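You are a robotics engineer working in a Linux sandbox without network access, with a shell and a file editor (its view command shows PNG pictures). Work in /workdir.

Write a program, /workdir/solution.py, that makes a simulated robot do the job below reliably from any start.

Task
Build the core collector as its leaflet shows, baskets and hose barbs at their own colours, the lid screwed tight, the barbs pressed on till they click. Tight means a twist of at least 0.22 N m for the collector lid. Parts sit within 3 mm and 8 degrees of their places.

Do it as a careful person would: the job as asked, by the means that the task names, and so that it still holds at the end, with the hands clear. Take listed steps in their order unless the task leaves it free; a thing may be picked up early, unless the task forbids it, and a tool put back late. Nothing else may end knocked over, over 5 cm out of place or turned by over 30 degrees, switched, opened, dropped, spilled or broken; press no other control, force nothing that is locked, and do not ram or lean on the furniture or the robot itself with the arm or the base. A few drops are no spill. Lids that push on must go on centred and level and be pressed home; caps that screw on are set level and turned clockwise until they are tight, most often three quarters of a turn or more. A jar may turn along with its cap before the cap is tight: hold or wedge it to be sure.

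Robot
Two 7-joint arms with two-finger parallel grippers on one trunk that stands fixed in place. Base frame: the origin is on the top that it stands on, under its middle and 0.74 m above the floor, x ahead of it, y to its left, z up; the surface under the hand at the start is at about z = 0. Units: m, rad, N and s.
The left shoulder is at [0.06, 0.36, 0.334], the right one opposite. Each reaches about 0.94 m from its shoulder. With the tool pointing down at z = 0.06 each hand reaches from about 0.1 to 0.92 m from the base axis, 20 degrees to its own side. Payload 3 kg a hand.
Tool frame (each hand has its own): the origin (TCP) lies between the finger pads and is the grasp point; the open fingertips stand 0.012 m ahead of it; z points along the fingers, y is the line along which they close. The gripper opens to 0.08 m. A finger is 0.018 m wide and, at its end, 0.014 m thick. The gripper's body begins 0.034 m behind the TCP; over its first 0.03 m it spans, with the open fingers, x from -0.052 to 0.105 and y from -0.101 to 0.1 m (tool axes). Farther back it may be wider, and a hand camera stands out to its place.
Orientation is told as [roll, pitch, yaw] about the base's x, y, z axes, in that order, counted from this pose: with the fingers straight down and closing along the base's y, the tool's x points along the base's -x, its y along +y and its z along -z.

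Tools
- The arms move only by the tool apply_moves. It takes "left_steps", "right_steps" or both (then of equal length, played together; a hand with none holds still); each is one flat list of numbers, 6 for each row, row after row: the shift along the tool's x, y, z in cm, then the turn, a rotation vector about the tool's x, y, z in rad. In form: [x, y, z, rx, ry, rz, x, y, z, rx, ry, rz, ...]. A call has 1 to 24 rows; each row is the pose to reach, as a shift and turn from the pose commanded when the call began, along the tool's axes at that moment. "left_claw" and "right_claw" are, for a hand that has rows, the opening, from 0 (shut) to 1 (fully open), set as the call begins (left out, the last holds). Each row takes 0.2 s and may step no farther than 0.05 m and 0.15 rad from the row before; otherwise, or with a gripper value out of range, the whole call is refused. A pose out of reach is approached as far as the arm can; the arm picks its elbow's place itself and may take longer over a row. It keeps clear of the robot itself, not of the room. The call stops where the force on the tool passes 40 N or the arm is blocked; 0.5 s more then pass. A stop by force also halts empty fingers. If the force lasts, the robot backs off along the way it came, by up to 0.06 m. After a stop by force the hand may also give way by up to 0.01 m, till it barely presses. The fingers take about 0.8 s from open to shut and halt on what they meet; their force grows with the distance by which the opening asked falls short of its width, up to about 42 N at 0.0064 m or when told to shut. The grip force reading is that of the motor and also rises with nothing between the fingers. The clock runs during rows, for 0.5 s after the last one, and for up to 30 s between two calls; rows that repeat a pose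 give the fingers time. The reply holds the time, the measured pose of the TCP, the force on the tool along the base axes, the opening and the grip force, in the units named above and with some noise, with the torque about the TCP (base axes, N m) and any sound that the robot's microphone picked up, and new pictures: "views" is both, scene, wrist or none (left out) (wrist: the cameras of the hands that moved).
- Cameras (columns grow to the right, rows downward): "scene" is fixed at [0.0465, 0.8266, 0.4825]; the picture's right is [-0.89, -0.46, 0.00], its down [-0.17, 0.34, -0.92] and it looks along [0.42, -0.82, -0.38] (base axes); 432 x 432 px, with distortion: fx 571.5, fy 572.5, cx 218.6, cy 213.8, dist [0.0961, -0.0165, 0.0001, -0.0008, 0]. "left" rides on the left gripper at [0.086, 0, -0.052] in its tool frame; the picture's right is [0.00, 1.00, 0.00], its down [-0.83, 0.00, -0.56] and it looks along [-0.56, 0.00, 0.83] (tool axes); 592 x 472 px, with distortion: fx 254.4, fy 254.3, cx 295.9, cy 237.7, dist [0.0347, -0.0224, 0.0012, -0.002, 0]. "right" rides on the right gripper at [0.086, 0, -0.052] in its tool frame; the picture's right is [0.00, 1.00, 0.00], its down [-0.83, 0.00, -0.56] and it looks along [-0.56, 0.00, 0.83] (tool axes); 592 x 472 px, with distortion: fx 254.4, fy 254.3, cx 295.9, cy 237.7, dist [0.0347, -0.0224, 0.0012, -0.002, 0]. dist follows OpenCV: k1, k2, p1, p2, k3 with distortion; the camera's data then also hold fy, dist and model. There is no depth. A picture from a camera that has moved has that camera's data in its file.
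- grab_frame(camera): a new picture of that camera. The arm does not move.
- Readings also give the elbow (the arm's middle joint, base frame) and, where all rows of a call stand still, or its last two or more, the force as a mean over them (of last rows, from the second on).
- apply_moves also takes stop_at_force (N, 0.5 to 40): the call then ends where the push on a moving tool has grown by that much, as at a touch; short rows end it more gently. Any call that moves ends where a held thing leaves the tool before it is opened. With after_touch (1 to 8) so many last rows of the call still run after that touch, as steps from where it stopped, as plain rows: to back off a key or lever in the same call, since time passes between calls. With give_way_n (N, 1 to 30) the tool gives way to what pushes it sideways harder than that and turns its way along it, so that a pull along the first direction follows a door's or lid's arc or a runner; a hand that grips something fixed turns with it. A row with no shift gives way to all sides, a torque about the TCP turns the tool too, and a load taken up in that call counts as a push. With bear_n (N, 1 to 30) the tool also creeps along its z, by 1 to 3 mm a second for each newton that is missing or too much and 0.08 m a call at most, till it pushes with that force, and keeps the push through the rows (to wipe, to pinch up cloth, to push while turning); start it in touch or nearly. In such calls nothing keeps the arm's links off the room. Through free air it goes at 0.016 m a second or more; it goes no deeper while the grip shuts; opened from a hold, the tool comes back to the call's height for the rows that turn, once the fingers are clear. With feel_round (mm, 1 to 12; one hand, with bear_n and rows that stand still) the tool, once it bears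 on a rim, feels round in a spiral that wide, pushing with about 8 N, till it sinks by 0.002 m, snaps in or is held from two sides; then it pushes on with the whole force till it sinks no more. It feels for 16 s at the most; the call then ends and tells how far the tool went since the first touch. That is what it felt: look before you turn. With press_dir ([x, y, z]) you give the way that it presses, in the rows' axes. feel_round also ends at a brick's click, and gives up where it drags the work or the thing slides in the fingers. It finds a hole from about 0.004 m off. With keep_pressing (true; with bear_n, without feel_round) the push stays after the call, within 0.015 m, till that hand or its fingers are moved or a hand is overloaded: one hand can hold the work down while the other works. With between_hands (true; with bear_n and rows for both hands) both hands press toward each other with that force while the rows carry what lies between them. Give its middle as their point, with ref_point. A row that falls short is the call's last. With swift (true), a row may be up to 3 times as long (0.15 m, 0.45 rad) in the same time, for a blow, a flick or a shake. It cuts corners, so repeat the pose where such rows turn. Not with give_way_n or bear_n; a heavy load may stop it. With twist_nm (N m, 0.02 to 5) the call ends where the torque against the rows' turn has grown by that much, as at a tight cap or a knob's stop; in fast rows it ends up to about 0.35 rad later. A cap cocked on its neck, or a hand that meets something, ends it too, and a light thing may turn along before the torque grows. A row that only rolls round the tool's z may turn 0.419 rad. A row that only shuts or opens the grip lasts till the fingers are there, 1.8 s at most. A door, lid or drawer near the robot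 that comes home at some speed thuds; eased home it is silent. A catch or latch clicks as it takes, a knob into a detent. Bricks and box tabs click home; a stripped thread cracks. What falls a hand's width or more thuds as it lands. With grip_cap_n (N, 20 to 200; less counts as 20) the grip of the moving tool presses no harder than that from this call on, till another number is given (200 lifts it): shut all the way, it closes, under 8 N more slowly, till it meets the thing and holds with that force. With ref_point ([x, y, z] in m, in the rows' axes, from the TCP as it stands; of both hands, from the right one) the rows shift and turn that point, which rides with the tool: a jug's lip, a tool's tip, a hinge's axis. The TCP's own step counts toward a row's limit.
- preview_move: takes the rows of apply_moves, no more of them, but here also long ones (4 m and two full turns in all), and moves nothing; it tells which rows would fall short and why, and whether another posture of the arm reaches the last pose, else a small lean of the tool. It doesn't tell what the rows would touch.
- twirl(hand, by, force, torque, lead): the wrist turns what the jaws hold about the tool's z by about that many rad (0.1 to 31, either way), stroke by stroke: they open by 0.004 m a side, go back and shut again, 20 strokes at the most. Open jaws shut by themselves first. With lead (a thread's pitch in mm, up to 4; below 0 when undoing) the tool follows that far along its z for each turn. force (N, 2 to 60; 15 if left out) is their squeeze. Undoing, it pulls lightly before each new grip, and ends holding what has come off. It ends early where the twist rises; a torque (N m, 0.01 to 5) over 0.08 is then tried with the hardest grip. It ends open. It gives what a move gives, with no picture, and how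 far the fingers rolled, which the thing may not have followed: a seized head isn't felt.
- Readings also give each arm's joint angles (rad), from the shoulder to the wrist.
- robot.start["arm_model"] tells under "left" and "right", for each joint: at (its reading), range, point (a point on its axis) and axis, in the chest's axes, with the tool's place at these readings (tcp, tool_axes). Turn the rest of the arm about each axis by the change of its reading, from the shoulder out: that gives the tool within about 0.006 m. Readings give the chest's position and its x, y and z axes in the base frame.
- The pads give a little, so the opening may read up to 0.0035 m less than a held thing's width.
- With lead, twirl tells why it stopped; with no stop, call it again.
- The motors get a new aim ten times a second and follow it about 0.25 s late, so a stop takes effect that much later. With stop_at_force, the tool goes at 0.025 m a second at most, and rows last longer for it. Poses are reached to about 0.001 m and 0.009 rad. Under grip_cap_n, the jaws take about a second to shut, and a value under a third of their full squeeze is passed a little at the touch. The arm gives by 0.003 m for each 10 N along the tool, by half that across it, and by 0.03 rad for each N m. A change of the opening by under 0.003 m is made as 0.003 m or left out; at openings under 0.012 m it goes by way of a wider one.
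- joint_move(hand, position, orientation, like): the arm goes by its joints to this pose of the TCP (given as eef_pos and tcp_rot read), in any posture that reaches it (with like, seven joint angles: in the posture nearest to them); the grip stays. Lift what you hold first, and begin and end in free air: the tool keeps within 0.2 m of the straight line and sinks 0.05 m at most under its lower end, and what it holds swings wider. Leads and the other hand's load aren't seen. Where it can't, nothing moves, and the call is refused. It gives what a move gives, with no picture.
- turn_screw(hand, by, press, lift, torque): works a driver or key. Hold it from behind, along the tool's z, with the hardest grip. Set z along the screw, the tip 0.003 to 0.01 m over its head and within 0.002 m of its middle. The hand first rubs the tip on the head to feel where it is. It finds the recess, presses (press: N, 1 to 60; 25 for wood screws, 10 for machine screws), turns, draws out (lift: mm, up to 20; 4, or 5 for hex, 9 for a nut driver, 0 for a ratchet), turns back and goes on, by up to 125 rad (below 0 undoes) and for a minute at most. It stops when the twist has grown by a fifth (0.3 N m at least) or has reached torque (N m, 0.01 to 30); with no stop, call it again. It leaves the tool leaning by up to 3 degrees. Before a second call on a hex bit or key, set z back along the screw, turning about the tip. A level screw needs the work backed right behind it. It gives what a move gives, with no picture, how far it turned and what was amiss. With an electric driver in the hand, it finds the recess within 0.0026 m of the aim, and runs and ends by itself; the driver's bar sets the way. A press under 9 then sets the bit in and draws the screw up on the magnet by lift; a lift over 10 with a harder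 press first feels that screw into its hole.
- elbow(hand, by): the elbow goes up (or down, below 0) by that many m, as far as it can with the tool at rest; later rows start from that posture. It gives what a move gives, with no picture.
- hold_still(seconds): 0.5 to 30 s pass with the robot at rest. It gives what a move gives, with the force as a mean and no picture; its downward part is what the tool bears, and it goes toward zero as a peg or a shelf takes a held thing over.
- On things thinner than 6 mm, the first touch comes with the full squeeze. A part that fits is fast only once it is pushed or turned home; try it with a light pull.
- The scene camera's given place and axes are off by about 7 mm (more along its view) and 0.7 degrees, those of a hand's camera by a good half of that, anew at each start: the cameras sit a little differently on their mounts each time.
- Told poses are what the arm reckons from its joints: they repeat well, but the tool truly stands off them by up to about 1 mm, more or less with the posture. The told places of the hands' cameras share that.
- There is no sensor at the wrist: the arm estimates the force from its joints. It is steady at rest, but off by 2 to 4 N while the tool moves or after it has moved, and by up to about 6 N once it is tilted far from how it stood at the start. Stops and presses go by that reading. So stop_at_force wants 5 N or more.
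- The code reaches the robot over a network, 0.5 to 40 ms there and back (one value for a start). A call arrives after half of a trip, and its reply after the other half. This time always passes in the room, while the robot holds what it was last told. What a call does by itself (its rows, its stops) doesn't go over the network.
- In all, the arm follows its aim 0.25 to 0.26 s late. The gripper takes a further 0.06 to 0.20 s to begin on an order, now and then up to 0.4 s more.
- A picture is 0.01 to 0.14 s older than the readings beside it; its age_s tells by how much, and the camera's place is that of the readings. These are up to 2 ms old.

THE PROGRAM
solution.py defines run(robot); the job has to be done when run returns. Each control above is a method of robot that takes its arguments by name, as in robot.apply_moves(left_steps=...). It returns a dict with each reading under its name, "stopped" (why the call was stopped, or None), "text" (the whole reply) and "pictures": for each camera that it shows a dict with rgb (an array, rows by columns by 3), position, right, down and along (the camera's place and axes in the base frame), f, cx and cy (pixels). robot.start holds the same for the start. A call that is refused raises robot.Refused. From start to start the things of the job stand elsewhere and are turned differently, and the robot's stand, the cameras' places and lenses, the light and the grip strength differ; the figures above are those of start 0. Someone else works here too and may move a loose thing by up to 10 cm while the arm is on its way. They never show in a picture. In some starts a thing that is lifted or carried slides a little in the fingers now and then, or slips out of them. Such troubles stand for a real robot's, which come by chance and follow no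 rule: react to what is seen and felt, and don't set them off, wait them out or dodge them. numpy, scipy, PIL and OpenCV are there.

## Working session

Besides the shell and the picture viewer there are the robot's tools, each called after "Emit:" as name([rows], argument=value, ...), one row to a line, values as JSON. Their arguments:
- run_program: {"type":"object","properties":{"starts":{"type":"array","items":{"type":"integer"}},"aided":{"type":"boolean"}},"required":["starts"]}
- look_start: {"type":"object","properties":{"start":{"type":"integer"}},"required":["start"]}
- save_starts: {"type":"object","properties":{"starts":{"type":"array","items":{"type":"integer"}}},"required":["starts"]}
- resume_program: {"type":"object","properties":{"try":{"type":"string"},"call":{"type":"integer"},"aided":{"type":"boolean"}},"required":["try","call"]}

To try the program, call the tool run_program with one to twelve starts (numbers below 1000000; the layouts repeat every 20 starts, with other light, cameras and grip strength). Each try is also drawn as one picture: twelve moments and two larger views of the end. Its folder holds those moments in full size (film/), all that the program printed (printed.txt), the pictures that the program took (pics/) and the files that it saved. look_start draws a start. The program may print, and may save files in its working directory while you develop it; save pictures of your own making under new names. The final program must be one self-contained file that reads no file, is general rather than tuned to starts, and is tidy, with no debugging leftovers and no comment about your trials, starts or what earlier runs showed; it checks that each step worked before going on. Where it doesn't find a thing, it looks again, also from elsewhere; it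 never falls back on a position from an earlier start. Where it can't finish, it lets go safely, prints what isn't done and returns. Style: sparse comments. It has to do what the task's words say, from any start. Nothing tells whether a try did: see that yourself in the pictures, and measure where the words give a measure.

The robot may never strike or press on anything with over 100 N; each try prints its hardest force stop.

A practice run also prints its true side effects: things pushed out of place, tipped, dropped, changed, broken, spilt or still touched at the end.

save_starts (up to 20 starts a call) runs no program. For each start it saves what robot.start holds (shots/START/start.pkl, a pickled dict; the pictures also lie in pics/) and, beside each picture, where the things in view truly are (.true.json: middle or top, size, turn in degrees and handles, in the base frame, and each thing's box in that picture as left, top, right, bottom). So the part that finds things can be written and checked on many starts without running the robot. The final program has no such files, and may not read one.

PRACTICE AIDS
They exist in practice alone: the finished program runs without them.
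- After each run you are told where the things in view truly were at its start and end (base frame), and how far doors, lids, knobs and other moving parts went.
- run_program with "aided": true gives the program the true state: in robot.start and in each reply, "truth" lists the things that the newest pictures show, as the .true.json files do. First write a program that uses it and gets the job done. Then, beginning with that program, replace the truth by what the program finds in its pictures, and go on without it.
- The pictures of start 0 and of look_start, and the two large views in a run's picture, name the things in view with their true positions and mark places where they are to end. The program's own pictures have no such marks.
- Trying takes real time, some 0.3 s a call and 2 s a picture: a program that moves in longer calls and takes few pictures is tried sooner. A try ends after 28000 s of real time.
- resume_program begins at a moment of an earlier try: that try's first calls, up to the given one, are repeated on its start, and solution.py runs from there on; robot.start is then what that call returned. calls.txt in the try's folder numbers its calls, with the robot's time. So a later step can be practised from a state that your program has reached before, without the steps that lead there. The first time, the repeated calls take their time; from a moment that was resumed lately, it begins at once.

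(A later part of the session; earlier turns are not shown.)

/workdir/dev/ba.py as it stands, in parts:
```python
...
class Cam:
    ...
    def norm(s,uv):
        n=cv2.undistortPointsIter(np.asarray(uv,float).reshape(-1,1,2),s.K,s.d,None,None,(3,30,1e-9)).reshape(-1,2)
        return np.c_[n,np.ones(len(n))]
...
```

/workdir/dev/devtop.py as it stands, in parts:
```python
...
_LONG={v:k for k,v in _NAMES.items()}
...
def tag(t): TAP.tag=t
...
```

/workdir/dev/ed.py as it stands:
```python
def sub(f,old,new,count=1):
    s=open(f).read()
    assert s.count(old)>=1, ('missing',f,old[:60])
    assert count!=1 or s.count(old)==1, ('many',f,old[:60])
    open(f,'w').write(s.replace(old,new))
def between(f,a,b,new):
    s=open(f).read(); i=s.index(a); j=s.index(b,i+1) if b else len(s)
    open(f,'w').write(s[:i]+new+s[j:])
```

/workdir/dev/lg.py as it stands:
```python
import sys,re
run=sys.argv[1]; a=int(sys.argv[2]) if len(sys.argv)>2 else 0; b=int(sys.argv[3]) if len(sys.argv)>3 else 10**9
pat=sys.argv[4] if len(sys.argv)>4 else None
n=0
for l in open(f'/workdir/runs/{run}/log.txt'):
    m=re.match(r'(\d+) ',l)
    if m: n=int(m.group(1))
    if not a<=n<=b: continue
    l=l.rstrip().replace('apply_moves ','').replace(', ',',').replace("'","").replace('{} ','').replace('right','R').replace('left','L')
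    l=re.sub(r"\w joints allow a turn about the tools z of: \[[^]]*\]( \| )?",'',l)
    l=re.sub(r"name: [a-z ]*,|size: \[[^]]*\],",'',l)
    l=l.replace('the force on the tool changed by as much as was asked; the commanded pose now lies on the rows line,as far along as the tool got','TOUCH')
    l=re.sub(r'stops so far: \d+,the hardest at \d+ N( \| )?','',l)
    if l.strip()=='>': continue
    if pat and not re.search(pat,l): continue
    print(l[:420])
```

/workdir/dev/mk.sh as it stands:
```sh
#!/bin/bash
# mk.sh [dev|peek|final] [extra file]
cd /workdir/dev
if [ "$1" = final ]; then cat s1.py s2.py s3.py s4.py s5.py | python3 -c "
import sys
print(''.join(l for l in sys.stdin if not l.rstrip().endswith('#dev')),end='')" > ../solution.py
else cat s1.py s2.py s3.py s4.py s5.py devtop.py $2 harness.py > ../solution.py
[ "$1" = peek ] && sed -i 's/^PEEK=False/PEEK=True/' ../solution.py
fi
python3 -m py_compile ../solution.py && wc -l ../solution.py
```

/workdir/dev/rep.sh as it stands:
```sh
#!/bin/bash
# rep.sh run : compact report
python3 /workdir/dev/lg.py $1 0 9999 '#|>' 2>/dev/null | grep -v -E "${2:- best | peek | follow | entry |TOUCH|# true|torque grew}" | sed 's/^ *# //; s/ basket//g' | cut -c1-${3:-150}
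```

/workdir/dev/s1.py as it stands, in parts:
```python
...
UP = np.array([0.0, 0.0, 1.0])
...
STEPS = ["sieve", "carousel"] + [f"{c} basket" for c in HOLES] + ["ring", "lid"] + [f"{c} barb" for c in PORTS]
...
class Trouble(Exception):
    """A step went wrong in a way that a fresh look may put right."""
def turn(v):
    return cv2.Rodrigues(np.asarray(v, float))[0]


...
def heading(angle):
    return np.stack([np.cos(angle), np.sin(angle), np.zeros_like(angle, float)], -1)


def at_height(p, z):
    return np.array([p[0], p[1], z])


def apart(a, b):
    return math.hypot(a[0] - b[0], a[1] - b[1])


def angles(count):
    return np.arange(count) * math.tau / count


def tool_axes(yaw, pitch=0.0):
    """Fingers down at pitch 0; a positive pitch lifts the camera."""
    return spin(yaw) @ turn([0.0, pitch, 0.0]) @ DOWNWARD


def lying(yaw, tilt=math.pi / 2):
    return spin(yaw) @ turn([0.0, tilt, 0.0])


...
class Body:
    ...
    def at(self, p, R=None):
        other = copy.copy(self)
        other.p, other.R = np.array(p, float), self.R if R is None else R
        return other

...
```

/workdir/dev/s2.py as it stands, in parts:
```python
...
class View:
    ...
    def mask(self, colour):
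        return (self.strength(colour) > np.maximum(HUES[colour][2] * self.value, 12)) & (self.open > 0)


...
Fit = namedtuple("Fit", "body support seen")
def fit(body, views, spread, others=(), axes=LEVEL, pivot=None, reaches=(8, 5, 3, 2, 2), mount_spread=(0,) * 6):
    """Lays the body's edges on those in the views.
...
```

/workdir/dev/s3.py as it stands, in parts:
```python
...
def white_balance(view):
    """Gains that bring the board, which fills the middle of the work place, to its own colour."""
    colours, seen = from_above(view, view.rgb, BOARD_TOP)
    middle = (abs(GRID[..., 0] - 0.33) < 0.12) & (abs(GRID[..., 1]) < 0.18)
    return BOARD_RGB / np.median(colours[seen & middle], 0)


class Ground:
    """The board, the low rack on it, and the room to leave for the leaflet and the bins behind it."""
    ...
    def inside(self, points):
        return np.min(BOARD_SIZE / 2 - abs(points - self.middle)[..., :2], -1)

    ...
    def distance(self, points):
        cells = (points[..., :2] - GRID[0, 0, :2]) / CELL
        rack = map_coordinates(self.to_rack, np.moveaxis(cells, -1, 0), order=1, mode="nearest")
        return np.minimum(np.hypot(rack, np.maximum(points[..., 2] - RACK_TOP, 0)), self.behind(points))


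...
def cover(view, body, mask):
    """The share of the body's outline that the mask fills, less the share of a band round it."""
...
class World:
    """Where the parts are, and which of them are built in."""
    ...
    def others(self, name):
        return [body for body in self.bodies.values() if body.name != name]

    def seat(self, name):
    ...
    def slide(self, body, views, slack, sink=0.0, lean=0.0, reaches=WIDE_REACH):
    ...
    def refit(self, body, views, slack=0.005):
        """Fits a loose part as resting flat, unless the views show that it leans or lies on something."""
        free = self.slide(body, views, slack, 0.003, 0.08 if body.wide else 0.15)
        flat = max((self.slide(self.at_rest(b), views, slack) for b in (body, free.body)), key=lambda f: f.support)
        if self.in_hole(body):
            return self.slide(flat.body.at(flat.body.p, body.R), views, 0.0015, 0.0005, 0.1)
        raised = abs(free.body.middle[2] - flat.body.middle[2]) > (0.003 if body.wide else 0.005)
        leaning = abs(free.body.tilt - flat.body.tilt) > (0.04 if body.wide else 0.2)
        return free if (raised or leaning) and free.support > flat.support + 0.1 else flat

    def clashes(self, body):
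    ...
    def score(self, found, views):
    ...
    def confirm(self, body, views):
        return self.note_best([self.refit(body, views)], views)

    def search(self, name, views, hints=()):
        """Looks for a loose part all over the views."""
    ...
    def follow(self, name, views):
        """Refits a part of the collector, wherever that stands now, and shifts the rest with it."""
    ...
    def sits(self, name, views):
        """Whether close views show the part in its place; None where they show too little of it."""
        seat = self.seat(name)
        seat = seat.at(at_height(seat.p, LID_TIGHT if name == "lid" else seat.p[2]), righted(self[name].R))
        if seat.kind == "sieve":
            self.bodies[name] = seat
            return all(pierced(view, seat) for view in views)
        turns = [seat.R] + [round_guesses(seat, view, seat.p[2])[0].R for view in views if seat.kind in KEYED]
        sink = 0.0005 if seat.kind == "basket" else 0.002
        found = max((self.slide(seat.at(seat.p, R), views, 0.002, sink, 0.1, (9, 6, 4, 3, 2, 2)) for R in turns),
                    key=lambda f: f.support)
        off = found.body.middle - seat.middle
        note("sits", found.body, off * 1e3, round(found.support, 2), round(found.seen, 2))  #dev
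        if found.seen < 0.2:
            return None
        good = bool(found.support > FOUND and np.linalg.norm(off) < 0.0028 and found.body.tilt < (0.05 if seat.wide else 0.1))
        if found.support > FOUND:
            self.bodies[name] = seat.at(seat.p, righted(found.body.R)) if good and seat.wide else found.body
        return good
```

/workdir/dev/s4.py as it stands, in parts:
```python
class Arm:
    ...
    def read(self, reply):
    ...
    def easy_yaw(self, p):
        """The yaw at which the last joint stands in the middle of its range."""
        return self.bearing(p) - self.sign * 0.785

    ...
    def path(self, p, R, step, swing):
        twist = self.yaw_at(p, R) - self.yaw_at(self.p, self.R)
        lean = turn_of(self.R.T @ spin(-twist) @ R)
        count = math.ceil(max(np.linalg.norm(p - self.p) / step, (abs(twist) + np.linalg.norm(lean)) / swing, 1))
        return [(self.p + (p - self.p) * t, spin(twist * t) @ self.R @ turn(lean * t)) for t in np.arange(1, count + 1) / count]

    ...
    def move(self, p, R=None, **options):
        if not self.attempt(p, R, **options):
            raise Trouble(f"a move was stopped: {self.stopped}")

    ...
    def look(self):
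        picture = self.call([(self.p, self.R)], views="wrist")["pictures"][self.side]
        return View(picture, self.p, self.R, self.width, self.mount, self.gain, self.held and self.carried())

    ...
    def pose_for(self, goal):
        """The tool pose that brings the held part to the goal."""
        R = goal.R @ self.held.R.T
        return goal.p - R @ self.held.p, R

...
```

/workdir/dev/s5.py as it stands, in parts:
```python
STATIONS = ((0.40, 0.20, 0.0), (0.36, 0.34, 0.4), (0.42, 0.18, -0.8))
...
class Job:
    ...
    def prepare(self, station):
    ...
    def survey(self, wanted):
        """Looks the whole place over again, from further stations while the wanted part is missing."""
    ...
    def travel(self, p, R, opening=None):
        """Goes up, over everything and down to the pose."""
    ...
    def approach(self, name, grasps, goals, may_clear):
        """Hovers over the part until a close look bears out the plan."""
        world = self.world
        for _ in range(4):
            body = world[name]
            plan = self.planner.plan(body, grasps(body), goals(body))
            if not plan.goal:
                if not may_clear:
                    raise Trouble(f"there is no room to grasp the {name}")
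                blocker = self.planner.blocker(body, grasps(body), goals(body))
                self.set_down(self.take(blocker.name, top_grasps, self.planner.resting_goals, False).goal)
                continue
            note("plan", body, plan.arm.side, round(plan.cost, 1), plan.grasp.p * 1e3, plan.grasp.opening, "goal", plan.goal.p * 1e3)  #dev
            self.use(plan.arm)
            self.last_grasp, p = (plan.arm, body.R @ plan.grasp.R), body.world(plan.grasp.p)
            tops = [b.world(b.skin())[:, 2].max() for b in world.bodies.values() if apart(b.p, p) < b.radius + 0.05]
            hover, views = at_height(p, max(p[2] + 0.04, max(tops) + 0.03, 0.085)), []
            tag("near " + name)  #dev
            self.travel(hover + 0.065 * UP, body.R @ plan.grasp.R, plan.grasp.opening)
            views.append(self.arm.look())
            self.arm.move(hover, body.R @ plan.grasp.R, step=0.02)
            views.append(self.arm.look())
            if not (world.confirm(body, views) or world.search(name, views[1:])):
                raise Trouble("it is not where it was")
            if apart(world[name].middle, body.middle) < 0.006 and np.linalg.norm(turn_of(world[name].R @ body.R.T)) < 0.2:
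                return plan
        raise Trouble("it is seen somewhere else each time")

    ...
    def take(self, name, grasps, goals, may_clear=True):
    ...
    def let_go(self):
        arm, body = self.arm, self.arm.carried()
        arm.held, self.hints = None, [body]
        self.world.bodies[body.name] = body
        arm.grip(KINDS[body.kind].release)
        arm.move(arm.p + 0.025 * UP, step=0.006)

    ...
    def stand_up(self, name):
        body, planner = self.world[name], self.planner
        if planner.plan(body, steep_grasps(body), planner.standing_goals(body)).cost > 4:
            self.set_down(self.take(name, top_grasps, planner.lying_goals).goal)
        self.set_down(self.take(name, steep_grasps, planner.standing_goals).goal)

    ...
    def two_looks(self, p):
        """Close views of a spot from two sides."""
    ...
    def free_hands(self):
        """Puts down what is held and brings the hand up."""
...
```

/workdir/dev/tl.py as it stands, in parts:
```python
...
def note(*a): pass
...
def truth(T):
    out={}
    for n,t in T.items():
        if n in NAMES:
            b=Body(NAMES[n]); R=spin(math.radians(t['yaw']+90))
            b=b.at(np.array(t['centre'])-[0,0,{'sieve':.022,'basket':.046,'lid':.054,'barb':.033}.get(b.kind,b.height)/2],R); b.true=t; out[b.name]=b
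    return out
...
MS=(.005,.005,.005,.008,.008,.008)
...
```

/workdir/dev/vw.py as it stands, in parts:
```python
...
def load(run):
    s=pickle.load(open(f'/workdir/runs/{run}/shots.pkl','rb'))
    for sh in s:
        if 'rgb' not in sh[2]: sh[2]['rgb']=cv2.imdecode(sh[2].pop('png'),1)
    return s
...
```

```bash
cd /workdir/dev && cat vw.py; echo ------; cat t12.py; echo -----; cat t11.py; echo ----; ./rep.sh 019_start2 | grep -E "sits|TROUBLE" | head -50; ./rep.sh 019_start12 | head -40
```

```text
import pickle, cv2, numpy as np, sys
def load(run):
    s=pickle.load(open(f'/workdir/runs/{run}/shots.pkl','rb'))
    for sh in s:
        if 'rgb' not in sh[2]: sh[2]['rgb']=cv2.imdecode(sh[2].pop('png'),1)
    return s
def bgr(pic): return cv2.cvtColor(pic['rgb'],cv2.COLOR_RGB2BGR)
def sheet(ims,cols,path,scale=1.0,rot=False,labels=None):
    out=[]
    H=max(i.shape[0] for i in ims); W=max(i.shape[1] for i in ims)
    for k,im in enumerate(ims):
        if rot: im=cv2.rotate(im,cv2.ROTATE_180)
        c=np.zeros((H,W,3),np.uint8); c[:im.shape[0],:im.shape[1]]=im if im.ndim==3 else im[...,None]
        c=cv2.resize(c,None,fx=scale,fy=scale,interpolation=cv2.INTER_CUBIC if scale>=1 else cv2.INTER_AREA)
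        if labels is not None: cv2.putText(c,str(labels[k]),(4,16),0,0.5,(0,255,255),1)
        out.append(c)
    while len(out)%cols: out.append(np.zeros_like(out[0]))
    cv2.imwrite(path,np.vstack([np.hstack(out[i:i+cols]) for i in range(0,len(out),cols)]))
------
import sys; sys.argv=[sys.argv[0],'014_start3']
exec(open('t11.py').read().split("if __name__")[0])
for i in (3,4,7,8,9,10,11,16,19,30):
    v=V(i); T=truth(s[i][4]); b=Body('sieve',[T['cup'].p[0],T['cup'].p[1],.02]) if i not in(10,11) else T['sieve']
    face=b.world(np.vstack([circle(b.tubes[0],r,.0035,96) for r in (.02,.026,.032)]))
    d=cv2.morphologyEx(v.value,cv2.MORPH_BLACKHAT,np.ones((9,9)))/np.maximum(v.value,1)
    x=v.sample(d,v.project(face))[v.shows(face)]
    print(i,s[i][0],len(x),np.percentile(x,[25,50,75,85]))
-----
from tl import *
# t11 run mountside ids  : draw the true bodies named in the tags
import re
run=sys.argv[1]; s=load(run); log=open(f'/workdir/runs/{run}/log.txt').read()
M={('left' if a=='left' else 'right'):np.array(eval(b))/1e3 for a,b in re.findall(r'# calib (\w+) .*?(\[[^]]*\])',log)}
G={x[1]:white_balance(view(x)) for x in s[:2]}
def V(i): return view(s[i],M[s[i][1]],G[s[i][1]])
if __name__=='__main__':
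    ims=[]
    for i in map(int,sys.argv[2].split(',')):
        T=truth(s[i][4]); n=sys.argv[3] if len(sys.argv)>3 else s[i][0].split(' ',1)[1]
        ims.append(draw(V(i),[T[n]],list(T.values()),k=400))
    sheet(ims,3,'/workdir/v/a.png',labels=[f'{i} {s[int(i)][0]}' for i in sys.argv[2].split(',')])
----
sits carousel(270.5,0.4,42.1 t0 y0 |e 0.4,0.3,-0.4 T0 Y0) [0.3,0.2,0.1] 1.0 0.97
sits yellow(302.8,17.5,23.8 t2 |e 0.3,0.0,-0.2 T0) [0.7,-0.0,-0.2] 1.0 0.39
sits yellow(302.7,17.7,24.2 t1 |e 0.3,-0.0,0.2 T0) [0.5,-0.2,0.2] 1.0 0.39
sits orange(301.2,-20.5,24.2 t3 |e -0.3,-1.3,0.2 T0) [-0.4,-1.5,0.2] 0.98 0.39
sits yellow(302.2,20.7,23.9 t3 |e 0.0,0.4,-0.1 T0) [0.8,0.2,-0.1] 1.0 0.3
sits orange(303.0,-17.4,23.6 t1 |e 0.6,0.6,-0.4 T0) [0.8,-0.7,-0.4] 0.96 0.38
sits red(272.7,-34.3,23.5 t3 |e 1.5,0.5,-0.5 T0) [0.6,0.7,-0.5] 0.96 0.39
sits yellow(302.0,19.6,23.8 t1 |e 0.1,0.4,-0.2 T0) [-0.0,0.7,-0.2] 1.0 0.27
sits orange(304.2,-16.7,23.8 t3 |e 1.0,-0.1,-0.2 T0) [0.8,0.2,-0.2] 0.98 0.32
sits red(270.5,-34.4,23.7 t1 |e -0.1,0.4,-0.3 T0) [-0.2,0.8,-0.3] 0.96 0.39
sits purple(241.5,-18.5,23.5 t2 |e 1.0,-0.1,-0.5 T0) [1.2,-0.6,-0.5] 0.94 0.4
sits yellow(301.1,19.1,23.8 t1 |e -0.5,0.0,-0.2 T0) [-0.4,0.5,-0.2] 1.0 0.35
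sits orange(303.9,-14.8,23.5 t4 |e 0.9,0.9,-0.6 T0) [0.8,1.4,-0.6] 0.98 0.36
sits red(271.1,-34.7,23.6 t1 |e 0.0,0.0,-0.4 T0) [-0.1,0.8,-0.4] 1.0 0.38
sits purple(241.5,-16.9,23.3 t2 |e 0.8,0.6,-0.7 T0) [1.0,0.5,-0.7] 0.94 0.36
sits blue(240.3,19.0,23.8 t1 |e 0.9,0.6,-0.2 T0) [0.4,0.5,-0.2] 0.98 0.39
sits yellow(301.9,18.8,24.1 t0 |e -0.2,-0.2,0.1 T0) [0.1,0.5,0.1] 1.0 0.38
sits orange(301.0,-17.1,23.7 t2 |e -0.3,0.8,-0.3 T0) [-0.4,0.6,-0.3] 1.0 0.34
sits red(270.9,-35.3,23.6 t0 |e -0.1,0.6,-0.4 T0) [-0.2,0.7,-0.4] 1.0 0.39
sits purple(241.0,-17.5,24.0 t1 |e 0.5,0.2,0.0 T0) [0.8,0.6,0.0] 0.98 0.34
sits blue(239.9,19.2,24.2 t2 |e 0.7,0.5,0.2 T0) [0.3,0.9,0.2] 0.96 0.4
sits green(269.7,31.3,24.3 t7 |e 0.2,-2.1,0.1 T0) [-0.2,-2.0,0.1] 0.9 0.39
TROUBLE green it does not sit R
sits yellow(300.8,18.4,24.0 t2 |e -0.6,-0.4,-0.0 T0) [-0.3,0.5,-0.0] 1.0 0.38
sits orange(302.1,-17.2,23.6 t0 |e 0.1,0.7,-0.4 T0) [0.1,0.6,-0.4] 1.0 0.32
sits red(270.7,-35.5,23.7 t0 |e -0.3,0.4,-0.3 T0) [-0.3,0.6,-0.3] 1.0 0.38
sits purple(241.0,-17.3,24.0 t2 |e 0.4,0.3,-0.0 T0) [0.7,0.8,-0.0] 0.95 0.34
sits blue(233.9,22.2,24.3 t9 |e -2.2,2.0,-0.0 T0) [-2.6,2.5,-0.0] 0.88 0.43
sits green(268.8,31.7,24.1 t7 |e -0.2,-1.9,-0.0 T0) [-0.6,-1.7,-0.0] 0.86 0.38
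TROUBLE green it does not sit R
sits yellow(301.6,18.0,23.6 t1 |e 0.6,-0.4,-0.4 T0) [0.6,-0.5,-0.4] 0.98 0.39
sits orange(303.6,-17.8,23.5 t2 |e 0.7,-0.7,-0.5 T0) [0.4,-0.8,-0.5] 1.0 0.3
sits red(270.8,-36.0,23.7 t1 |e 0.2,0.0,-0.3 T0) [-0.6,0.0,-0.3] 1.0 0.39
sits purple(240.9,-18.3,23.3 t2 |e 0.3,0.2,-0.7 T0) [0.3,0.4,-0.7] 0.92 0.29
sits green(269.1,32.2,23.7 t4 |e 0.9,-1.1,-0.4 T0) [-0.3,-2.0,-0.4] 0.98 0.39
sits yellow(299.8,19.8,23.6 t1 |e 0.0,-0.1,-0.4 T0) [-0.2,-0.2,-0.4] 1.0 0.32
sits orange(302.3,-15.6,23.4 t1 |e 0.3,0.1,-0.6 T0) [-0.2,-0.1,-0.6] 1.0 0.4
sits red(272.2,-35.0,23.4 t1 |e -0.0,0.5,-0.6 T0) [-0.4,0.2,-0.6] 1.0 0.34
sits purple(240.6,-18.8,23.5 t1 |e 0.3,-0.2,-0.5 T0) [0.1,0.6,-0.5] 0.94 0.37
sits green(263.9,38.2,24.1 t7 |e -1.7,0.9,-0.1 T0) [-1.7,0.9,-0.1] 0.94 0.39
sits blue(236.7,15.4,23.6 t2 |e -0.8,-0.2,-0.4 T0) [-0.7,-0.4,-0.4] 0.98 0.38
sits yellow(299.8,19.7,24.4 t1 |e -0.0,-0.3,0.4 T0) [-0.4,0.1,0.4] 1.0 0.39
sits orange(302.1,-16.2,24.1 t0 |e 0.0,-0.2,0.1 T0) [-0.4,0.2,0.1] 1.0 0.35
sits red(270.3,-35.2,24.0 t2 |e -0.8,0.4,-0.1 T0) [-1.1,0.5,-0.1] 1.0 0.38
sits purple(242.0,-19.2,24.2 t2 |e 1.1,0.6,0.2 T0) [0.9,0.5,0.2] 0.98 0.37
sits blue(237.5,15.6,24.2 t1 |e -0.4,-0.2,0.2 T0) [-0.5,-0.3,0.2] 0.9 0.39
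sits green(270.3,35.9,24.0 t2 |e 0.5,0.1,-0.0 T0) [1.2,0.3,-0.0] 0.87 0.41
sits ring(270.3,-1.3,37.5 t1 |e 0.3,-0.3,-0.5 T0) [0.4,-1.2,-0.5] 0.97 0.38
sits lid(269.9,-2.1,46.0 t1 y-4 |e 0.4,-1.1,0.0 T0 Y-4) [0.2,-0.2,0.0] 0.67 0.76
sits green barb(272.4,44.5,81.8 t1 |e 0.7,0.6,-0.7 T0) [-0.1,-0.1,-0.2] 0.86 0.31
calib L cup(274.2,0.1,8.0 t0 |e 4.2,0.1,0.0 T0 Y0) [0.4,-2.3,0.8,3.4,19.8,1.9] 0.329
calib L cup(278.8,-4.4,8.0 t0 |e 8.8,-4.4,0.0 T0 Y0) [-0.1,1.4,-4.0,-6.6,1.6,-0.4] 0.263
calib L cup(274.4,0.4,8.0 t0 |e 4.4,0.4,0.0 T0 Y0) [0.4,-1.7,1.7,3.5,19.3,-2.4] 0.341
calib L cup(279.5,-5.6,8.0 t0 |e 9.5,-5.6,0.0 T0 Y0) [0.3,-4.5,1.8,-21.4,-7.5,8.3] 0.294
calib L cup(270.1,0.5,8.0 t0 |e 0.1,0.5,0.0 T0 Y0) [-1.2,2.1,4.9,-7.2,4.2,1.7] 0.847
calib L cup(272.6,-0.8,8.0 t0 |e 2.6,-0.8,0.0 T0 Y0) [-2.7,-1.3,5.3,-13.2,23.0,-30.1] 0.614
calib L cup(278.2,-1.7,8.0 t0 |e 8.2,-1.7,0.0 T0 Y0) [7.1,-2.0,-4.4,-6.0,21.1,4.7] 0.253
calib L cup(277.9,-0.6,8.0 t0 |e 7.9,-0.6,0.0 T0 Y0) [1.5,-3.9,-8.6,2.9,-17.6,11.0] 0.269
calib L cup(280.7,-6.7,8.0 t0 |e 10.7,-6.7,0.0 T0 Y0) [-3.4,-5.6,9.8,-0.8,-13.6,-2.0] 0.249
calib L cup(273.2,0.1,8.0 t0 |e 3.2,0.1,0.0 T0 Y0) [1.0,4.1,4.6,-4.1,-0.5,5.9] 0.476
calib L cup(273.3,-0.2,8.0 t0 |e 3.3,-0.2,0.0 T0 Y0) [0.6,4.2,4.3,-1.1,0.8,6.7] 0.487
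calib L cup(277.2,-3.8,8.0 t0 |e 7.2,-3.8,0.0 T0 Y0) [-10.1,-1.6,-1.8,19.7,13.5,-17.2] 0.275
calib L cup(270.1,0.5,8.0 t0 |e 0.1,0.5,0.0 T0 Y0) [-1.5,1.7,4.8,-5.5,6.4,2.0] 0.817
calib L cup(279.9,-4.3,8.0 t0 |e 9.9,-4.3,0.0 T0 Y0) [-8.8,-7.8,-0.5,7.8,10.9,1.2] 0.25
calib L cup(276.7,-0.1,8.0 t0 |e 6.7,-0.1,0.0 T0 Y0) [-6.6,6.7,6.3,0.5,7.3,8.3] 0.316
calib L cup(278.5,-3.7,8.0 t0 |e 8.5,-3.7,0.0 T0 Y0) [4.3,-0.3,-9.7,2.8,2.5,15.0] 0.279
calib L cup(281.4,0.7,8.0 t0 |e 11.4,0.7,0.0 T0 Y0) [8.4,1.6,8.7,-12.8,9.9,10.1] 0.254
calib L cup(280.6,-3.1,8.0 t0 |e 10.6,-3.1,0.0 T0 Y0) [4.7,-5.6,1.4,1.1,-10.0,5.4] 0.238
calib L cup(277.2,-0.9,8.0 t0 |e 7.2,-0.9,0.0 T0 Y0) [8.1,2.0,3.8,-28.1,29.4,-8.1] 0.37
calib L cup(277.7,-2.2,8.0 t0 |e 7.7,-2.2,0.0 T0 Y0) [-8.2,-4.0,-6.0,11.1,-3.4,-24.0] 0.255
calib L cup(280.3,-7.4,8.0 t0 |e 10.3,-7.4,0.0 T0 Y0) [-10.6,-7.3,4.6,-1.9,0.8,10.2] 0.405
calib L cup(278.2,-2.9,8.0 t0 |e 8.2,-2.9,0.0 T0 Y0) [-8.3,5.9,0.8,-1.3,9.7,-10.4] 0.397
calib L cup(272.6,0.4,8.0 t0 |e 2.6,0.4,0.0 T0 Y0) [-0.6,5.3,5.6,-17.1,-0.9,4.5] 0.639
calib L cup(278.4,-1.2,8.0 t0 |e 8.4,-1.2,0.0 T0 Y0) [7.4,-4.4,-12.2,-3.4,-3.0,4.4] 0.283
calib L cup(281.3,-4.8,8.0 t0 |e 11.3,-4.8,0.0 T0 Y0) [3.9,-5.9,11.0,-3.4,-14.8,0.7] 0.236
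calib L cup(276.5,-0.4,8.0 t0 |e 6.5,-0.4,0.0 T0 Y0) [5.5,1.8,1.5,-12.0,29.7,-7.4] 0.372
calib L cup(280.2,-1.5,8.0 t0 |e 10.2,-1.5,0.0 T0 Y0) [6.6,6.8,4.3,0.1,6.6,-0.7] 0.39
TROUBLE first look the views of the cup do not agree
calib L cup(270.0,0.5,8.0 t0 |e -0.0,0.5,0.0 T0 Y0) [-2.3,2.0,4.5,-0.3,5.0,2.1] 0.998
calib R cup(269.8,-0.1,8.0 t0 |e -0.2,-0.1,0.0 T0 Y0) [-4.0,2.8,6.2,4.3,-4.3,-4.1] 0.439
calib R cup(269.8,-0.1,8.0 t0 |e -0.2,-0.1,0.0 T0 Y0) [-4.0,2.7,6.2,4.5,-4.2,-4.0] 0.439
calib R cup(269.8,-0.1,8.0 t0 |e -0.2,-0.1,0.0 T0 Y0) [-4.0,2.8,6.2,4.1,-4.4,-4.0] 0.441
calib R cup(269.8,-0.2,8.0 t0 |e -0.2,-0.2,0.0 T0 Y0) [8.8,3.3,-5.9,8.4,-4.3,-3.8] 0.996
plan sieve(240.0,224.5,8.0 t0 |e -1.0,-0.5,0.0 T0) R 2.4 [0.0,0.0,20.7] 0.04 goal [269.8,-0.2,20.0]
hold sieve(226.2,12.0,88.4 t0 |e 0.2,-0.0,0.4 T0) fit sieve(225.6,12.3,88.6 t0 |e -0.4,0.4,0.6 T0) [0.92,0.93] 1.3 [-0.6,-0.2,-0.1]
hold sieve(269.7,-0.3,77.9 t0 |e -0.3,-0.3,-0.1 T0) fit sieve(269.3,-0.1,78.1 t0 |e -0.8,-0.1,0.1 T0) [0.93,0.93] 1.3 [-0.5,-0.1,-0.2]
sunk sieve(270.1,-0.0,19.6 t0 |e 0.1,-0.0,-0.4 T0) [-0.2,-1.5,5.3]
plan carousel(419.8,164.7,8.0 t0 y101 |e -1.2,-0.3,-0.5 T0 Y100) R 1.4 [0.0,0.0,20.5] 0.04 goal [269.7,0.0,42.0]
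hold carousel(257.8,43.4,88.4 t0 y-0 |e -0.2,-0.7,-0.1 T0 Y0) fit carousel(257.8,43.5,88.7 t0 y-0 |e -0.3,-0.6,0.2 T0 Y0) [1.0,1.0] 0.7 [-0.1,0.0,-0.3
hold carousel(269.3,-0.6,77.6 t0 y0 |e -0.6,0.4,0.1 T0 Y0) fit carousel(269.4,-0.6,77.6 t0 y0 |e -0.6,0.4,0.1 T0 Y0) [1.0,1.0] 0.1 [0.0,-0.0,-0.1]
```

```bash
cd /workdir/dev && cat tl.py; nproc; grep -c calib ../runs/019_*/log.txt ../runs/018_*/log.txt; grep -m2 " follow " ../runs/019_*/log.txt | cut -c1-140
```

```text
import sys,os,glob,time
sys.path.insert(0,'/workdir/dev')
from vw import *
np.set_printoptions(precision=2,suppress=True,linewidth=200)
exec(''.join(open(f'/workdir/dev/{f}').read() for f in ('s1.py','s2.py','s3.py','s4.py') if os.path.exists(f'/workdir/dev/{f}')))
def note(*a): pass
NAMES={'collector cup':'cup','sieve disc':'sieve','basket carousel':'carousel','seal ring':'ring','collector lid':'lid','vacuum hose barb':'blue barb','probe hose barb':'green barb',**{c+' core basket':c+' basket' for c in HOLES}}
def truth(T):
    out={}
    for n,t in T.items():
        if n in NAMES:
            b=Body(NAMES[n]); R=spin(math.radians(t['yaw']+90))
            b=b.at(np.array(t['centre'])-[0,0,{'sieve':.022,'basket':.046,'lid':.054,'barb':.033}.get(b.kind,b.height)/2],R); b.true=t; out[b.name]=b
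    return out
def view(sh,mount=np.zeros(6),gain=np.ones(3)):
    r=sh[3]; s=sh[1]
    return View(sh[2],np.array(r[s+'_eef_pos']),Rotation.from_euler('xyz',r[s+'_tcp_rot']).as_matrix()@DOWNWARD,r[s+'_width'],mount,gain)
def draw(v,bodies,others=(),k=3,box=None,reach=2,pad=14):
    ms=[m for b in bodies for m in match_edges(v,b,[o for o in others if o.name!=b.name],reach)]
    own=[(b,m) for b in bodies for m in match_edges(v,b,[o for o in others if o.name!=b.name],reach)]
    im=cv2.cvtColor(np.clip(v.rgb,0,255).astype(np.uint8),cv2.COLOR_RGB2BGR)
    c,_=cv2.findContours(v.open,cv2.RETR_LIST,cv2.CHAIN_APPROX_NONE); cv2.drawContours(im,c,-1,(255,255,0),1)
    if box is None:
        u=np.vstack([v.project(b.world(b.skin())) for b in bodies]); box=np.clip(np.r_[u.min(0)-pad,u.max(0)+pad],0,[580,460,592,472]).astype(int)
    x0,y0,x1,y1=box
    if k>20: k=k/max(x1-x0,y1-y0)
    im=cv2.resize(im[y0:y1,x0:x1],None,fx=k,fy=k,interpolation=cv2.INTER_CUBIC)
    for b,m in own:
        u=v.project(b.world(m.points)); ok=m.found&(abs(np.sum((u-m.pixels)*m.normals,1))<1)
        for q,o in zip((u-[x0,y0]+.5)*k-.5,ok): cv2.circle(im,(int(round(q[0])),int(round(q[1]))),1,(255,255,255) if o else (255,0,255),-1)
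    return cv2.rotate(im,cv2.ROTATE_180)
MS=(.005,.005,.005,.008,.008,.008)
def calib(shs,cup):
    V=[view(s) for s in shs]; best=None
    for g in sorted(itertools.product((0,-.007,.007),repeat=3),key=np.linalg.norm):
        for v in V: v.seat(np.r_[g,0,0,0])
        f=fit(cup,V,(.006,.006,0,0,0,0),reaches=(14,10,7,5,3,2,2),mount_spread=MS)
        if best is None or f.support>best[1].support: best=(V[0].mount,f)
        if f.support>.85: break
    return best[0],best[1],V
def setup3():
    s=load('005_start3'); m,f,V=calib(s[2:6],truth(s[-1][4])['cup'])
    return m,gain_of([x for x in s[:2] if x[1]=='right'][0])
def gain_of(sh):
    v=view(sh); g=np.array([[x,y,0.008] for x in np.linspace(.22,.45,30) for y in np.linspace(-.18,.18,50)])
    g=g[v.shows(g)]; u=v.project(g).astype(int)
    return BOARD_RGB/np.median(v.rgb[u[:,1],u[:,0]],0)
2
../runs/019_start1/log.txt:2
../runs/019_start12/log.txt:32
../runs/019_start13/log.txt:2
../runs/019_start14/log.txt:7
../runs/019_start15/log.txt:2
../runs/019_start16/log.txt:2
../runs/019_start17/log.txt:2
../runs/019_start19/log.txt:2
../runs/019_start2/log.txt:2
../runs/019_start4/log.txt:2
../runs/019_start5/log.txt:2
../runs/019_start9/log.txt:2
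../runs/018_start0/log.txt:4
../runs/018_start4/log.txt:2
../runs/018_start7/log.txt:2
../runs/019_start1/log.txt:   # follow cup(275.4,2.0,8.0 t0 |e 5.4,2.0,0.0 T0 Y0) 0.84 0.64
../runs/019_start1/log.txt:   # follow cup(270.1,-0.1,8.0 t0 |e 0.1,-0.1,0.0 T0 Y0) 1.0 0.45
../runs/019_start12/log.txt:   # follow cup(280.9,-3.7,8.0 t0 |e 10.9,-3.7,0.0 T0 Y0) 0.63 0.64
../runs/019_start12/log.txt:   # follow cup(271.0,-9.6,8.0 t0 |e 1.0,-9.6,0.0 T0 Y0) 0.78 0.38
../runs/019_start13/log.txt:   # follow cup(268.4,-100.3,8.0 t0 |e -1.6,-0.3,0.0 T0 Y0) 0.76 0.6
../runs/019_start13/log.txt:   # follow cup(270.1,-100.0,8.0 t0 |e 0.1,0.0,0.0 T0 Y0) 1.0 0.43
../runs/019_start14/log.txt:   # follow cup(271.3,-0.8,8.0 t0 |e 1.3,-0.8,0.0 T0 Y0) 0.96 0.64
../runs/019_start14/log.txt:   # follow cup(270.4,-1.0,8.0 t0 |e 0.4,-1.0,0.0 T0 Y0) 0.94 0.28
../runs/019_start15/log.txt:   # follow cup(266.3,1.7,8.0 t0 |e -3.7,1.7,0.0 T0 Y0) 0.94 0.65
../runs/019_start15/log.txt:   # follow cup(270.1,0.0,8.0 t0 |e 0.1,0.0,0.0 T0 Y0) 0.89 0.35
../runs/019_start16/log.txt:   # follow cup(265.6,-3.5,8.0 t0 |e -4.4,-3.5,0.0 T0 Y0) 0.63 0.65
../runs/019_start16/log.txt:   # follow cup(269.8,-0.1,8.0 t0 |e -0.2,-0.1,0.0 T0 Y0) 0.99 0.33
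../runs/019_start17/log.txt:   # follow cup(264.4,103.3,8.0 t0 |e -5.6,3.3,0.0 T0 Y0) 0.92 0.58
../runs/019_start17/log.txt:   # follow cup(270.3,100.0,8.0 t0 |e 0.3,-0.0,0.0 T0 Y0) 1.0 0.43
../runs/019_start19/log.txt:   # follow cup(267.3,-2.3,8.0 t0 |e -2.7,-2.3,0.0 T0 Y0) 0.97 0.65
../runs/019_start19/log.txt:   # follow cup(270.0,0.7,8.0 t0 |e -0.0,0.7,0.0 T0 Y0) 1.0 0.36
../runs/019_start2/log.txt:   # follow cup(267.6,3.2,8.0 t0 |e -2.4,3.2,0.0 T0 Y0) 0.96 0.64
../runs/019_start2/log.txt:   # follow cup(269.9,0.3,8.0 t0 |e -0.1,0.3,0.0 T0 Y0) 0.97 0.32
../runs/019_start4/log.txt:   # follow cup(270.0,-6.8,8.0 t0 |e 0.0,-6.8,0.0 T0 Y0) 0.81 0.65
../runs/019_start4/log.txt:   # follow cup(270.0,-0.2,8.0 t0 |e 0.0,-0.2,0.0 T0 Y0) 0.94 0.27
../runs/019_start5/log.txt:   # follow cup(264.3,50.3,8.0 t0 |e -5.7,0.3,0.0 T0 Y0) 0.8 0.64
../runs/019_start5/log.txt:   # follow cup(269.1,50.0,8.0 t0 |e -0.9,-0.0,0.0 T0 Y0) 0.96 0.38
../runs/019_start9/log.txt:   # follow cup(265.5,49.9,8.0 t0 |e -4.5,-0.1,0.0 T0 Y0) 0.96 0.64
../runs/019_start9/log.txt:   # follow cup(269.9,50.5,8.0 t0 |e -0.1,0.5,0.0 T0 Y0) 0.95 0.31
```

```bash
cd /workdir/dev && cat > t13.py <<'EOF'
from tl import *
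import re
rng=np.random.default_rng(int(sys.argv[1]))
def cal(views,cup):
    best=0.0; n=0
    for shift in sorted(itertools.product((0, -0.007, 0.007), repeat=3), key=np.linalg.norm):
        for view in views: view.seat(np.r_[shift, 0, 0, 0])
        found=Fit(cup,0.0,0.0)
        for _ in range(3):
            n+=1
            before=found.support
            found = fit(found.body, views, (0.006, 0.006, 0, 0, 0, 0), reaches=(14, 10, 7, 5, 3, 2, 2), mount_spread=MS)
            if found.support>0.9 or found.support<before+0.1 or found.support<0.45: break
        if found.support>best: best,cup,m=found.support,found.body,views[0].mount
        if best>0.9: break
    return best,cup,m,n
runs=sorted(glob.glob('/workdir/runs/019_*'))+sorted(glob.glob('/workdir/runs/018_*'))
for r in runs[int(sys.argv[1])::2]:
    s=load(os.path.basename(r)); T=truth(s[6][4])['cup']; out=[]
    ix=[i for i in range(2,min(len(s),24)) if s[i][0]=='']
    G={x[1]:white_balance(view(x)) for x in s[:2]}
    groups=[list(range(2,6)),list(range(6,10))] if 'start12' not in r else [list(range(2,6)),list(range(12,16))]
    for g in groups:
        V=[view(s[i],np.zeros(6),G[s[i][1]]) for i in g]
        for k in range(2):
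            t=time.time(); b,c,m,n=cal(V,T.at(T.p+0.012*heading(rng.uniform(0,7))))
            out.append(f"{s[g[0]][1][0]} {b:.2f} n{n} e{apart(c.p,T.p)*1e3:.1f} {time.time()-t:.0f}s")
    print(os.path.basename(r),' | '.join(out),flush=True)
EOF
export OMP_NUM_THREADS=1; (timeout 550 python3 t13.py 0 > o0.txt &  timeout 550 python3 t13.py 1 > o1.txt; wait); cat o0.txt o1.txt
```

```text
019_start1 l 1.00 n1 e0.1 0s | l 1.00 n3 e0.1 0s | r 1.00 n1 e0.2 0s | r 0.94 n1 e0.2 0s
019_start13 l 1.00 n1 e0.2 0s | l 1.00 n2 e0.2 0s | r 1.00 n2 e0.2 0s | r 1.00 n2 e0.2 0s
019_start15 l 1.00 n2 e0.4 0s | l 1.00 n2 e0.4 0s | r 1.00 n2 e0.1 0s | r 1.00 n1 e0.1 0s
019_start17 l 1.00 n2 e0.3 0s | l 1.00 n2 e0.3 0s | r 1.00 n1 e0.3 0s | r 1.00 n1 e0.3 0s
019_start2 l 1.00 n1 e0.2 0s | l 1.00 n2 e0.2 0s | r 1.00 n2 e0.2 0s | r 1.00 n2 e0.2 0s
019_start5 l 1.00 n1 e0.2 0s | l 1.00 n1 e0.2 0s | r 1.00 n2 e1.0 0s | r 1.00 n2 e1.0 0s
018_start0 l 0.99 n1 e0.5 0s | l 1.00 n4 e0.5 1s | r 1.00 n2 e0.5 0s | r 1.00 n2 e0.5 0s
018_start7 l 0.99 n1 e0.2 0s | l 0.99 n1 e0.2 0s | r 1.00 n3 e0.1 0s | r 1.00 n1 e0.1 0s
019_start12 l 0.99 n3 e0.5 0s | l 0.99 n3 e0.5 0s | r 1.00 n1 e0.3 0s | r 1.00 n1 e0.3 0s
019_start14 l 1.00 n1 e0.6 0s | l 1.00 n2 e0.6 0s | r 1.00 n3 e0.7 0s | r 1.00 n2 e0.7 0s
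019_start16 l 1.00 n2 e0.6 0s | l 1.00 n2 e0.6 0s | r 1.00 n1 e0.1 0s | r 1.00 n1 e0.1 0s
019_start19 l 1.00 n3 e0.3 0s | l 1.00 n1 e0.3 0s | r 1.00 n2 e0.6 0s | r 1.00 n2 e0.6 0s
019_start4 l 1.00 n2 e0.6 0s | l 1.00 n2 e0.6 0s | r 1.00 n1 e0.6 0s | r 1.00 n1 e0.6 0s
019_start9 l 1.00 n2 e0.2 0s | l 1.00 n1 e0.2 0s | r 0.99 n1 e0.6 0s | r 0.99 n2 e0.6 0s
018_start4 l 1.00 n2 e0.5 0s | l 1.00 n2 e0.5 0s | r 1.00 n1 e0.4 0s | r 1.00 n1 e0.4 0s
```

```bash
cd /workdir/dev && python3 - <<'EOF'
from ed import *
between('s5.py','        for shift in sorted(itertools.product((0, -0.007','    def prepare','''        best = Fit(cup, 0.0, 0.0)
        for shift in sorted(itertools.product((0, -0.007, 0.007), repeat=3), key=np.linalg.norm):
            for view in views:
                view.seat(np.r_[shift, 0, 0, 0])
            found = best
            for _ in range(2):
                found = fit(found.body, views, (0.006, 0.006, 0, 0, 0, 0), reaches=(14, 10, 7, 5, 3, 2, 2),
                            mount_spread=(0.005,) * 3 + (0.008,) * 3)
            note("calib", arm.side, found.body, views[0].mount * 1e3, found.support)  #dev
            if found.support > best.support:
                best, mount = found, views[0].mount
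            if best.support > 0.96:
                break
        if best.support < 0.85:
            raise Trouble("the views of the cup do not agree")
        arm.mount, self.world.bodies["cup"] = mount, best.body

''')
EOF
cat > rp.py <<'EOF'
from tl import *
import re
class Run:
    def __init__(r,run):
        r.s=s=load(run); r.log=log=open(f'/workdir/runs/{run}/log.txt').read(); r.M={}; sup={}
        for a,b,c in re.findall(r'# calib (\w+) .*?(\[[^]]*\]) ([\d.]+)',log):
            if float(c)>=sup.get(a,0): sup[a]=float(c); r.M[a]=np.array(eval(b))/1e3
        r.G={x[1]:white_balance(view(x)) for x in s[:2]}
        T=truth(s[12][4]); r.ground=Ground([r.V(0),r.V(1)],[b for b in truth(s[1][4]).values()])
    def V(r,i): return view(r.s[i],r.M[r.s[i][1]],r.G[r.s[i][1]])
    def world(r,i):
        w=World(); w.ground=r.ground; T=truth(r.s[i][4]); cup=T['cup']
        for n,b in T.items():
            if b.true['tilt']>45: b=b.at(b.p,b.R); b.flat=True; continue
            w.bodies[n]=b
            if n in STEPS and apart(b.p,cup.p)<0.05: w.built.append(n)
        return w
    def pairs(r,prefix):
        s=r.s; i=0
        while i<len(s)-1:
            if re.match(prefix,s[i][0]) and s[i+1][0]==s[i][0] and s[i+1][1]==s[i][1]: yield i; i+=1
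            i+=1
RUNS=[os.path.basename(x) for x in sorted(glob.glob('/workdir/runs/019_*'))+sorted(glob.glob('/workdir/runs/018_*'))]
EOF
cat > t14.py <<'EOF'
from rp import *
rows=[]
for run in RUNS[int(sys.argv[1])::2]:
    r=Run(run)
    for i in r.pairs('done .* basket'):
        V=[r.V(i),r.V(i+1)]; w=r.world(i+1)
        if 'carousel' not in w.built: continue
        w.follow('carousel',V)
        for n in w.built:
            if not n.endswith('basket'): continue
            seat=w.seat(n); T=truth(r.s[i+1][4])[n]
            a=w.slide(seat,V,0.002,0.0005,0.0,(9,6,4,3,2,2)); b=w.slide(seat,V,0.002,0.0005,0.1,(9,6,4,3,2,2))
            c=w.slide(a.body,V,0.001,0.0005,0.1,(4,3,2,2))
            rows.append((run,i,n,T.true['tilt'],apart(T.middle,seat.middle)*1e3,a.support,apart(a.body.middle,seat.middle)*1e3,apart(a.body.middle,T.middle)*1e3,b.support,math.degrees(b.body.tilt),apart(b.body.middle,T.middle)*1e3,c.support,math.degrees(c.body.tilt),a.seen))
pickle.dump(rows,open(f'o{sys.argv[1]}.pkl','wb'))
EOF
export OMP_NUM_THREADS=1; (timeout 550 python3 t14.py 0 &  timeout 550 python3 t14.py 1; wait); python3 - <<'EOF'
import pickle,numpy as np
np.set_printoptions(precision=2,suppress=True,linewidth=200)
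R=pickle.load(open('/workdir/dev/o0.pkl','rb'))+pickle.load(open('/workdir/dev/o1.pkl','rb'))
A=np.array([r[3:] for r in R]); print(len(A)); print('Ttilt Toff | upsup upoff uperr | leansup tilt err | csup ctilt | seen')
print(np.percentile(A,[0,1,5,50,95,99,100],axis=0))
for r in R:
    if r[3]>0 or r[9]>5 or r[5]<0.7 or r[6]>2.2: print(r[:3],np.array(r[3:]))
EOF
```

```text
339
Ttilt Toff | upsup upoff uperr | leansup tilt err | csup ctilt | seen
[[0.   0.03 0.   0.   0.03 0.   0.   0.04 0.   0.   0.02]
 [0.   0.08 0.79 0.09 0.09 0.81 0.16 0.06 0.85 0.1  0.21]
 [0.   0.17 0.88 0.21 0.15 0.88 0.3  0.2  0.88 0.27 0.27]
 [0.   0.67 0.98 0.56 0.54 0.98 1.55 0.75 0.98 1.4  0.38]
 [0.   1.48 1.   0.89 1.13 1.   4.3  1.7  1.   3.21 0.4 ]
 [0.   1.85 1.   1.06 1.52 1.   6.17 2.2  1.   4.03 0.4 ]
 [0.   2.14 1.   1.29 1.8  1.   7.88 2.51 1.   5.19 0.41]]
('019_start1', 74, 'purple basket') [0.   0.7  0.98 0.88 0.29 0.92 5.63 1.64 0.98 1.11 0.37]
('019_start13', 72, 'yellow basket') [0.   0.99 0.82 0.12 1.03 0.89 6.62 1.87 0.87 3.11 0.35]
('019_start17', 48, 'yellow basket') [0.   0.23 0.98 0.47 0.25 0.96 5.27 1.86 0.98 3.91 0.4 ]
('019_start2', 72, 'green basket') [0.   0.39 0.92 0.32 0.58 0.92 7.25 2.23 1.   2.21 0.38]
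('019_start2', 74, 'green basket') [0.   0.42 0.9  0.54 0.56 0.88 5.98 1.82 0.92 3.88 0.38]
('019_start2', 74, 'blue basket') [0.   0.63 0.86 0.53 0.39 0.88 7.88 2.51 0.88 1.63 0.38]
('019_start2', 94, 'green basket') [0.   0.06 0.94 0.34 0.28 0.92 6.29 2.06 0.92 2.97 0.38]
('019_start12', 78, 'green basket') [0.   0.48 0.91 0.4  0.4  0.98 5.79 1.52 1.   5.19 0.38]
('019_start16', 80, 'red basket') [0.   1.31 0.   0.   1.31 0.   0.   1.31 0.   0.   0.02]
```

```bash
cd /workdir/dev && python3 - <<'EOF'
from ed import *
sub('s3.py','''        found = max((self.slide(seat.at(seat.p, R), views, 0.002, sink, 0.1, (9, 6, 4, 3, 2, 2)) for R in turns),
                    key=lambda f: f.support)
''','''        found = max((self.slide(seat.at(seat.p, R), views, 0.002, sink, lean, (9, 6, 4, 3, 2, 2))
                     for R in turns for lean in ((0.1,) if seat.wide else (0.0, 0.1))),
                    key=lambda f: f.support - 0.12 * (not seat.wide and f.body.tilt > 0.01))
''')
sub('s3.py','''        return free if (raised or leaning) and free.support > flat.support + 0.1 else flat
''','''        return free if (raised or leaning) and free.support > flat.support + 0.1 and self.propped(free.body) else flat

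    def propped(self, body):
        """Whether the part is near enough to anything to lean on it."""
        skin = body.world(body.skin())
        gaps = [self.ground.distance(skin), abs(self.ground.inside(skin))] + [b.distance(skin) for b in self.others(body.name)]
        return body.wide or np.min(gaps) < 0.008
''')
EOF
grep -n "TROUBLE" ../runs/019_*/log.txt | sed 's/..\/runs\///; s/log.txt//' | cut -c1-120
```

```text
019_start1/:836:   # TROUBLE ring the part has slipped out
019_start12/:63:   # TROUBLE first look the views of the cup do not agree
019_start12/:830:   # TROUBLE ring the part has slipped out
019_start12/:884:   # TROUBLE ring the part has slipped out
019_start13/:1124:   # TROUBLE blue barb it is seen somewhere else each time
019_start16/:188:   # TROUBLE carousel the part has slipped out
019_start16/:479:   # TROUBLE red basket the part has slipped out
019_start16/:855:   # TROUBLE ring the fingers did not close on it
019_start16/:1312:   # TROUBLE blue barb it is seen somewhere else each time
019_start19/:186:   # TROUBLE carousel the part has slipped out
019_start19/:1134:   # TROUBLE blue barb the part has slipped out
019_start19/:1237:   # TROUBLE blue barb the part has slipped out
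019_start19/:1354:   # TROUBLE blue barb it is seen somewhere else each time
019_start2/:722:   # TROUBLE green basket it does not sit right
019_start2/:750:   # TROUBLE green basket it does not sit right
019_start4/:978:   # TROUBLE green barb the part has slipped out
019_start4/:1070:   # TROUBLE green barb the fingers did not close on it
019_start9/:236:   # TROUBLE carousel the part has slipped out
```

```bash
cd /workdir/dev && cat > t15.py <<'EOF'
from rp import *
rows=[]
for run in RUNS[int(sys.argv[1])::2]:
    r=Run(run); L=r.log.split('\n')
    for i in r.pairs('near (?!lid$)|near lid'):
        n=r.s[i][0][5:]
        k=[j for j,l in enumerate(L) if re.search(rf'picture {i+1} ',l)][0]
        m=next((l for l in L[k+1:k+3] if '# best' in l),None)
        if not m: continue
        V=[r.V(i),r.V(i+1)]; w=r.world(i+1); T=truth(r.s[i+1][4])[n]
        w.built=[b for b in w.built if b!=n]
        if T.true['tilt']>45:
            c=np.array(T.true['centre'])
            gs=[T.at(c-lying(a)[:,2]*T.height/2,lying(a)) for a in angles(24)]
            T=max(gs,key=lambda g:cover(V[1],g,V[1].mask(g.colour)))
        f=w.refit(T,V); T0=truth(r.s[i][4])[n]
        sc=[w.score(w.slide(f.body,[v],0.001,reaches=(3,2)),[v]) for v in V]
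        rows.append((run,i,n,round(w.score(f,V),2),np.round(sc,2).tolist(),round(math.degrees(f.body.tilt)),T.true['tilt'],round(np.linalg.norm(f.body.middle-T.middle)*1e3,1),round(np.linalg.norm(np.array(T0.true['centre'])-T.true['centre'])*1e3)))
pickle.dump(rows,open(f'o{sys.argv[1]}.pkl','wb'))
EOF
export OMP_NUM_THREADS=1; (timeout 550 python3 t15.py 0 &  timeout 550 python3 t15.py 1; wait); python3 - <<'EOF'
import pickle,numpy as np
R=pickle.load(open('/workdir/dev/o0.pkl','rb'))+pickle.load(open('/workdir/dev/o1.pkl','rb'))
print(len(R))
for r in R:
    if r[3]<0.7 or min(r[4])<0.62 or abs(r[5]-r[6])>3 or r[7]>2 or r[8]>1: print(r)
EOF
```

```text
236
('019_start2', 78, 'green basket', np.float64(0.93), [0.88, 0.97], 4, 0, np.float64(1.4), 0)
('019_start2', 86, 'blue basket', np.float64(0.98), [0.94, 1.0], 4, 0, np.float64(1.5), 0)
('019_start14', 18, 'carousel', np.float64(0.56), [0.0, 1.0], 0, 0, np.float64(1.4), 94)
('019_start4', 101, 'green barb', np.float64(0.8), [0.0, 0.99], 0, 0, np.float64(0.7), 53)
```

```bash
cd /workdir/dev && python3 - <<'EOF'
from ed import *
sub('s5.py','''            if not (world.confirm(body, views) or world.search(name, views[1:])):''','''            if not (world.confirm(body, views[1:]) and world.confirm(body, views) or world.search(name, views[1:])):''')
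EOF
cat > e13.py <<'EOF'
def run(robot):
    job=Job(robot); job.prepare(STATIONS[0]); w=job.world
    for name in ("yellow basket","blue basket","purple basket"):
        plan=job.take(name, top_grasps, job.planner.resting_goals); arm=job.arm
        goal=plan.goal
        p,R=arm.pose_for(goal.at(goal.p+0.012*UP))
        R=R@turn([0,0.5,0])
        job.travel(p+0.03*UP,R); arm.move(p,R,step=0.005)
        job.let_go(); arm.move(arm.p+0.03*UP)
        tag('fell '+name)
        spot=at_height(goal.p,0.1); y0=arm.easy_yaw(spot)
        for dy in (-1.5,0,1.5):
            try:
                job.travel(spot-0.02*heading(y0+dy),tool_axes(y0+dy,0.0)); arm.look()
            except Trouble as t: note('T',t)
        note('true',TAP.T[_LONG[name]])
        job.survey(name); note('found',w[name])
    for name in ("yellow basket","blue basket","purple basket"):
        try:
            if w[name].fallen: job.stand_up(name)
        except Trouble as t:
            note('TROUBLE',t); job.free_hands()
        job.survey(name); note('found',w[name],TAP.T[_LONG[name]])
        tag('stood '+name); job.two_looks(at_height(w[name].p,0.1))
EOF
./mk.sh peek e13.py
```

```text
1517 ../solution.py
```

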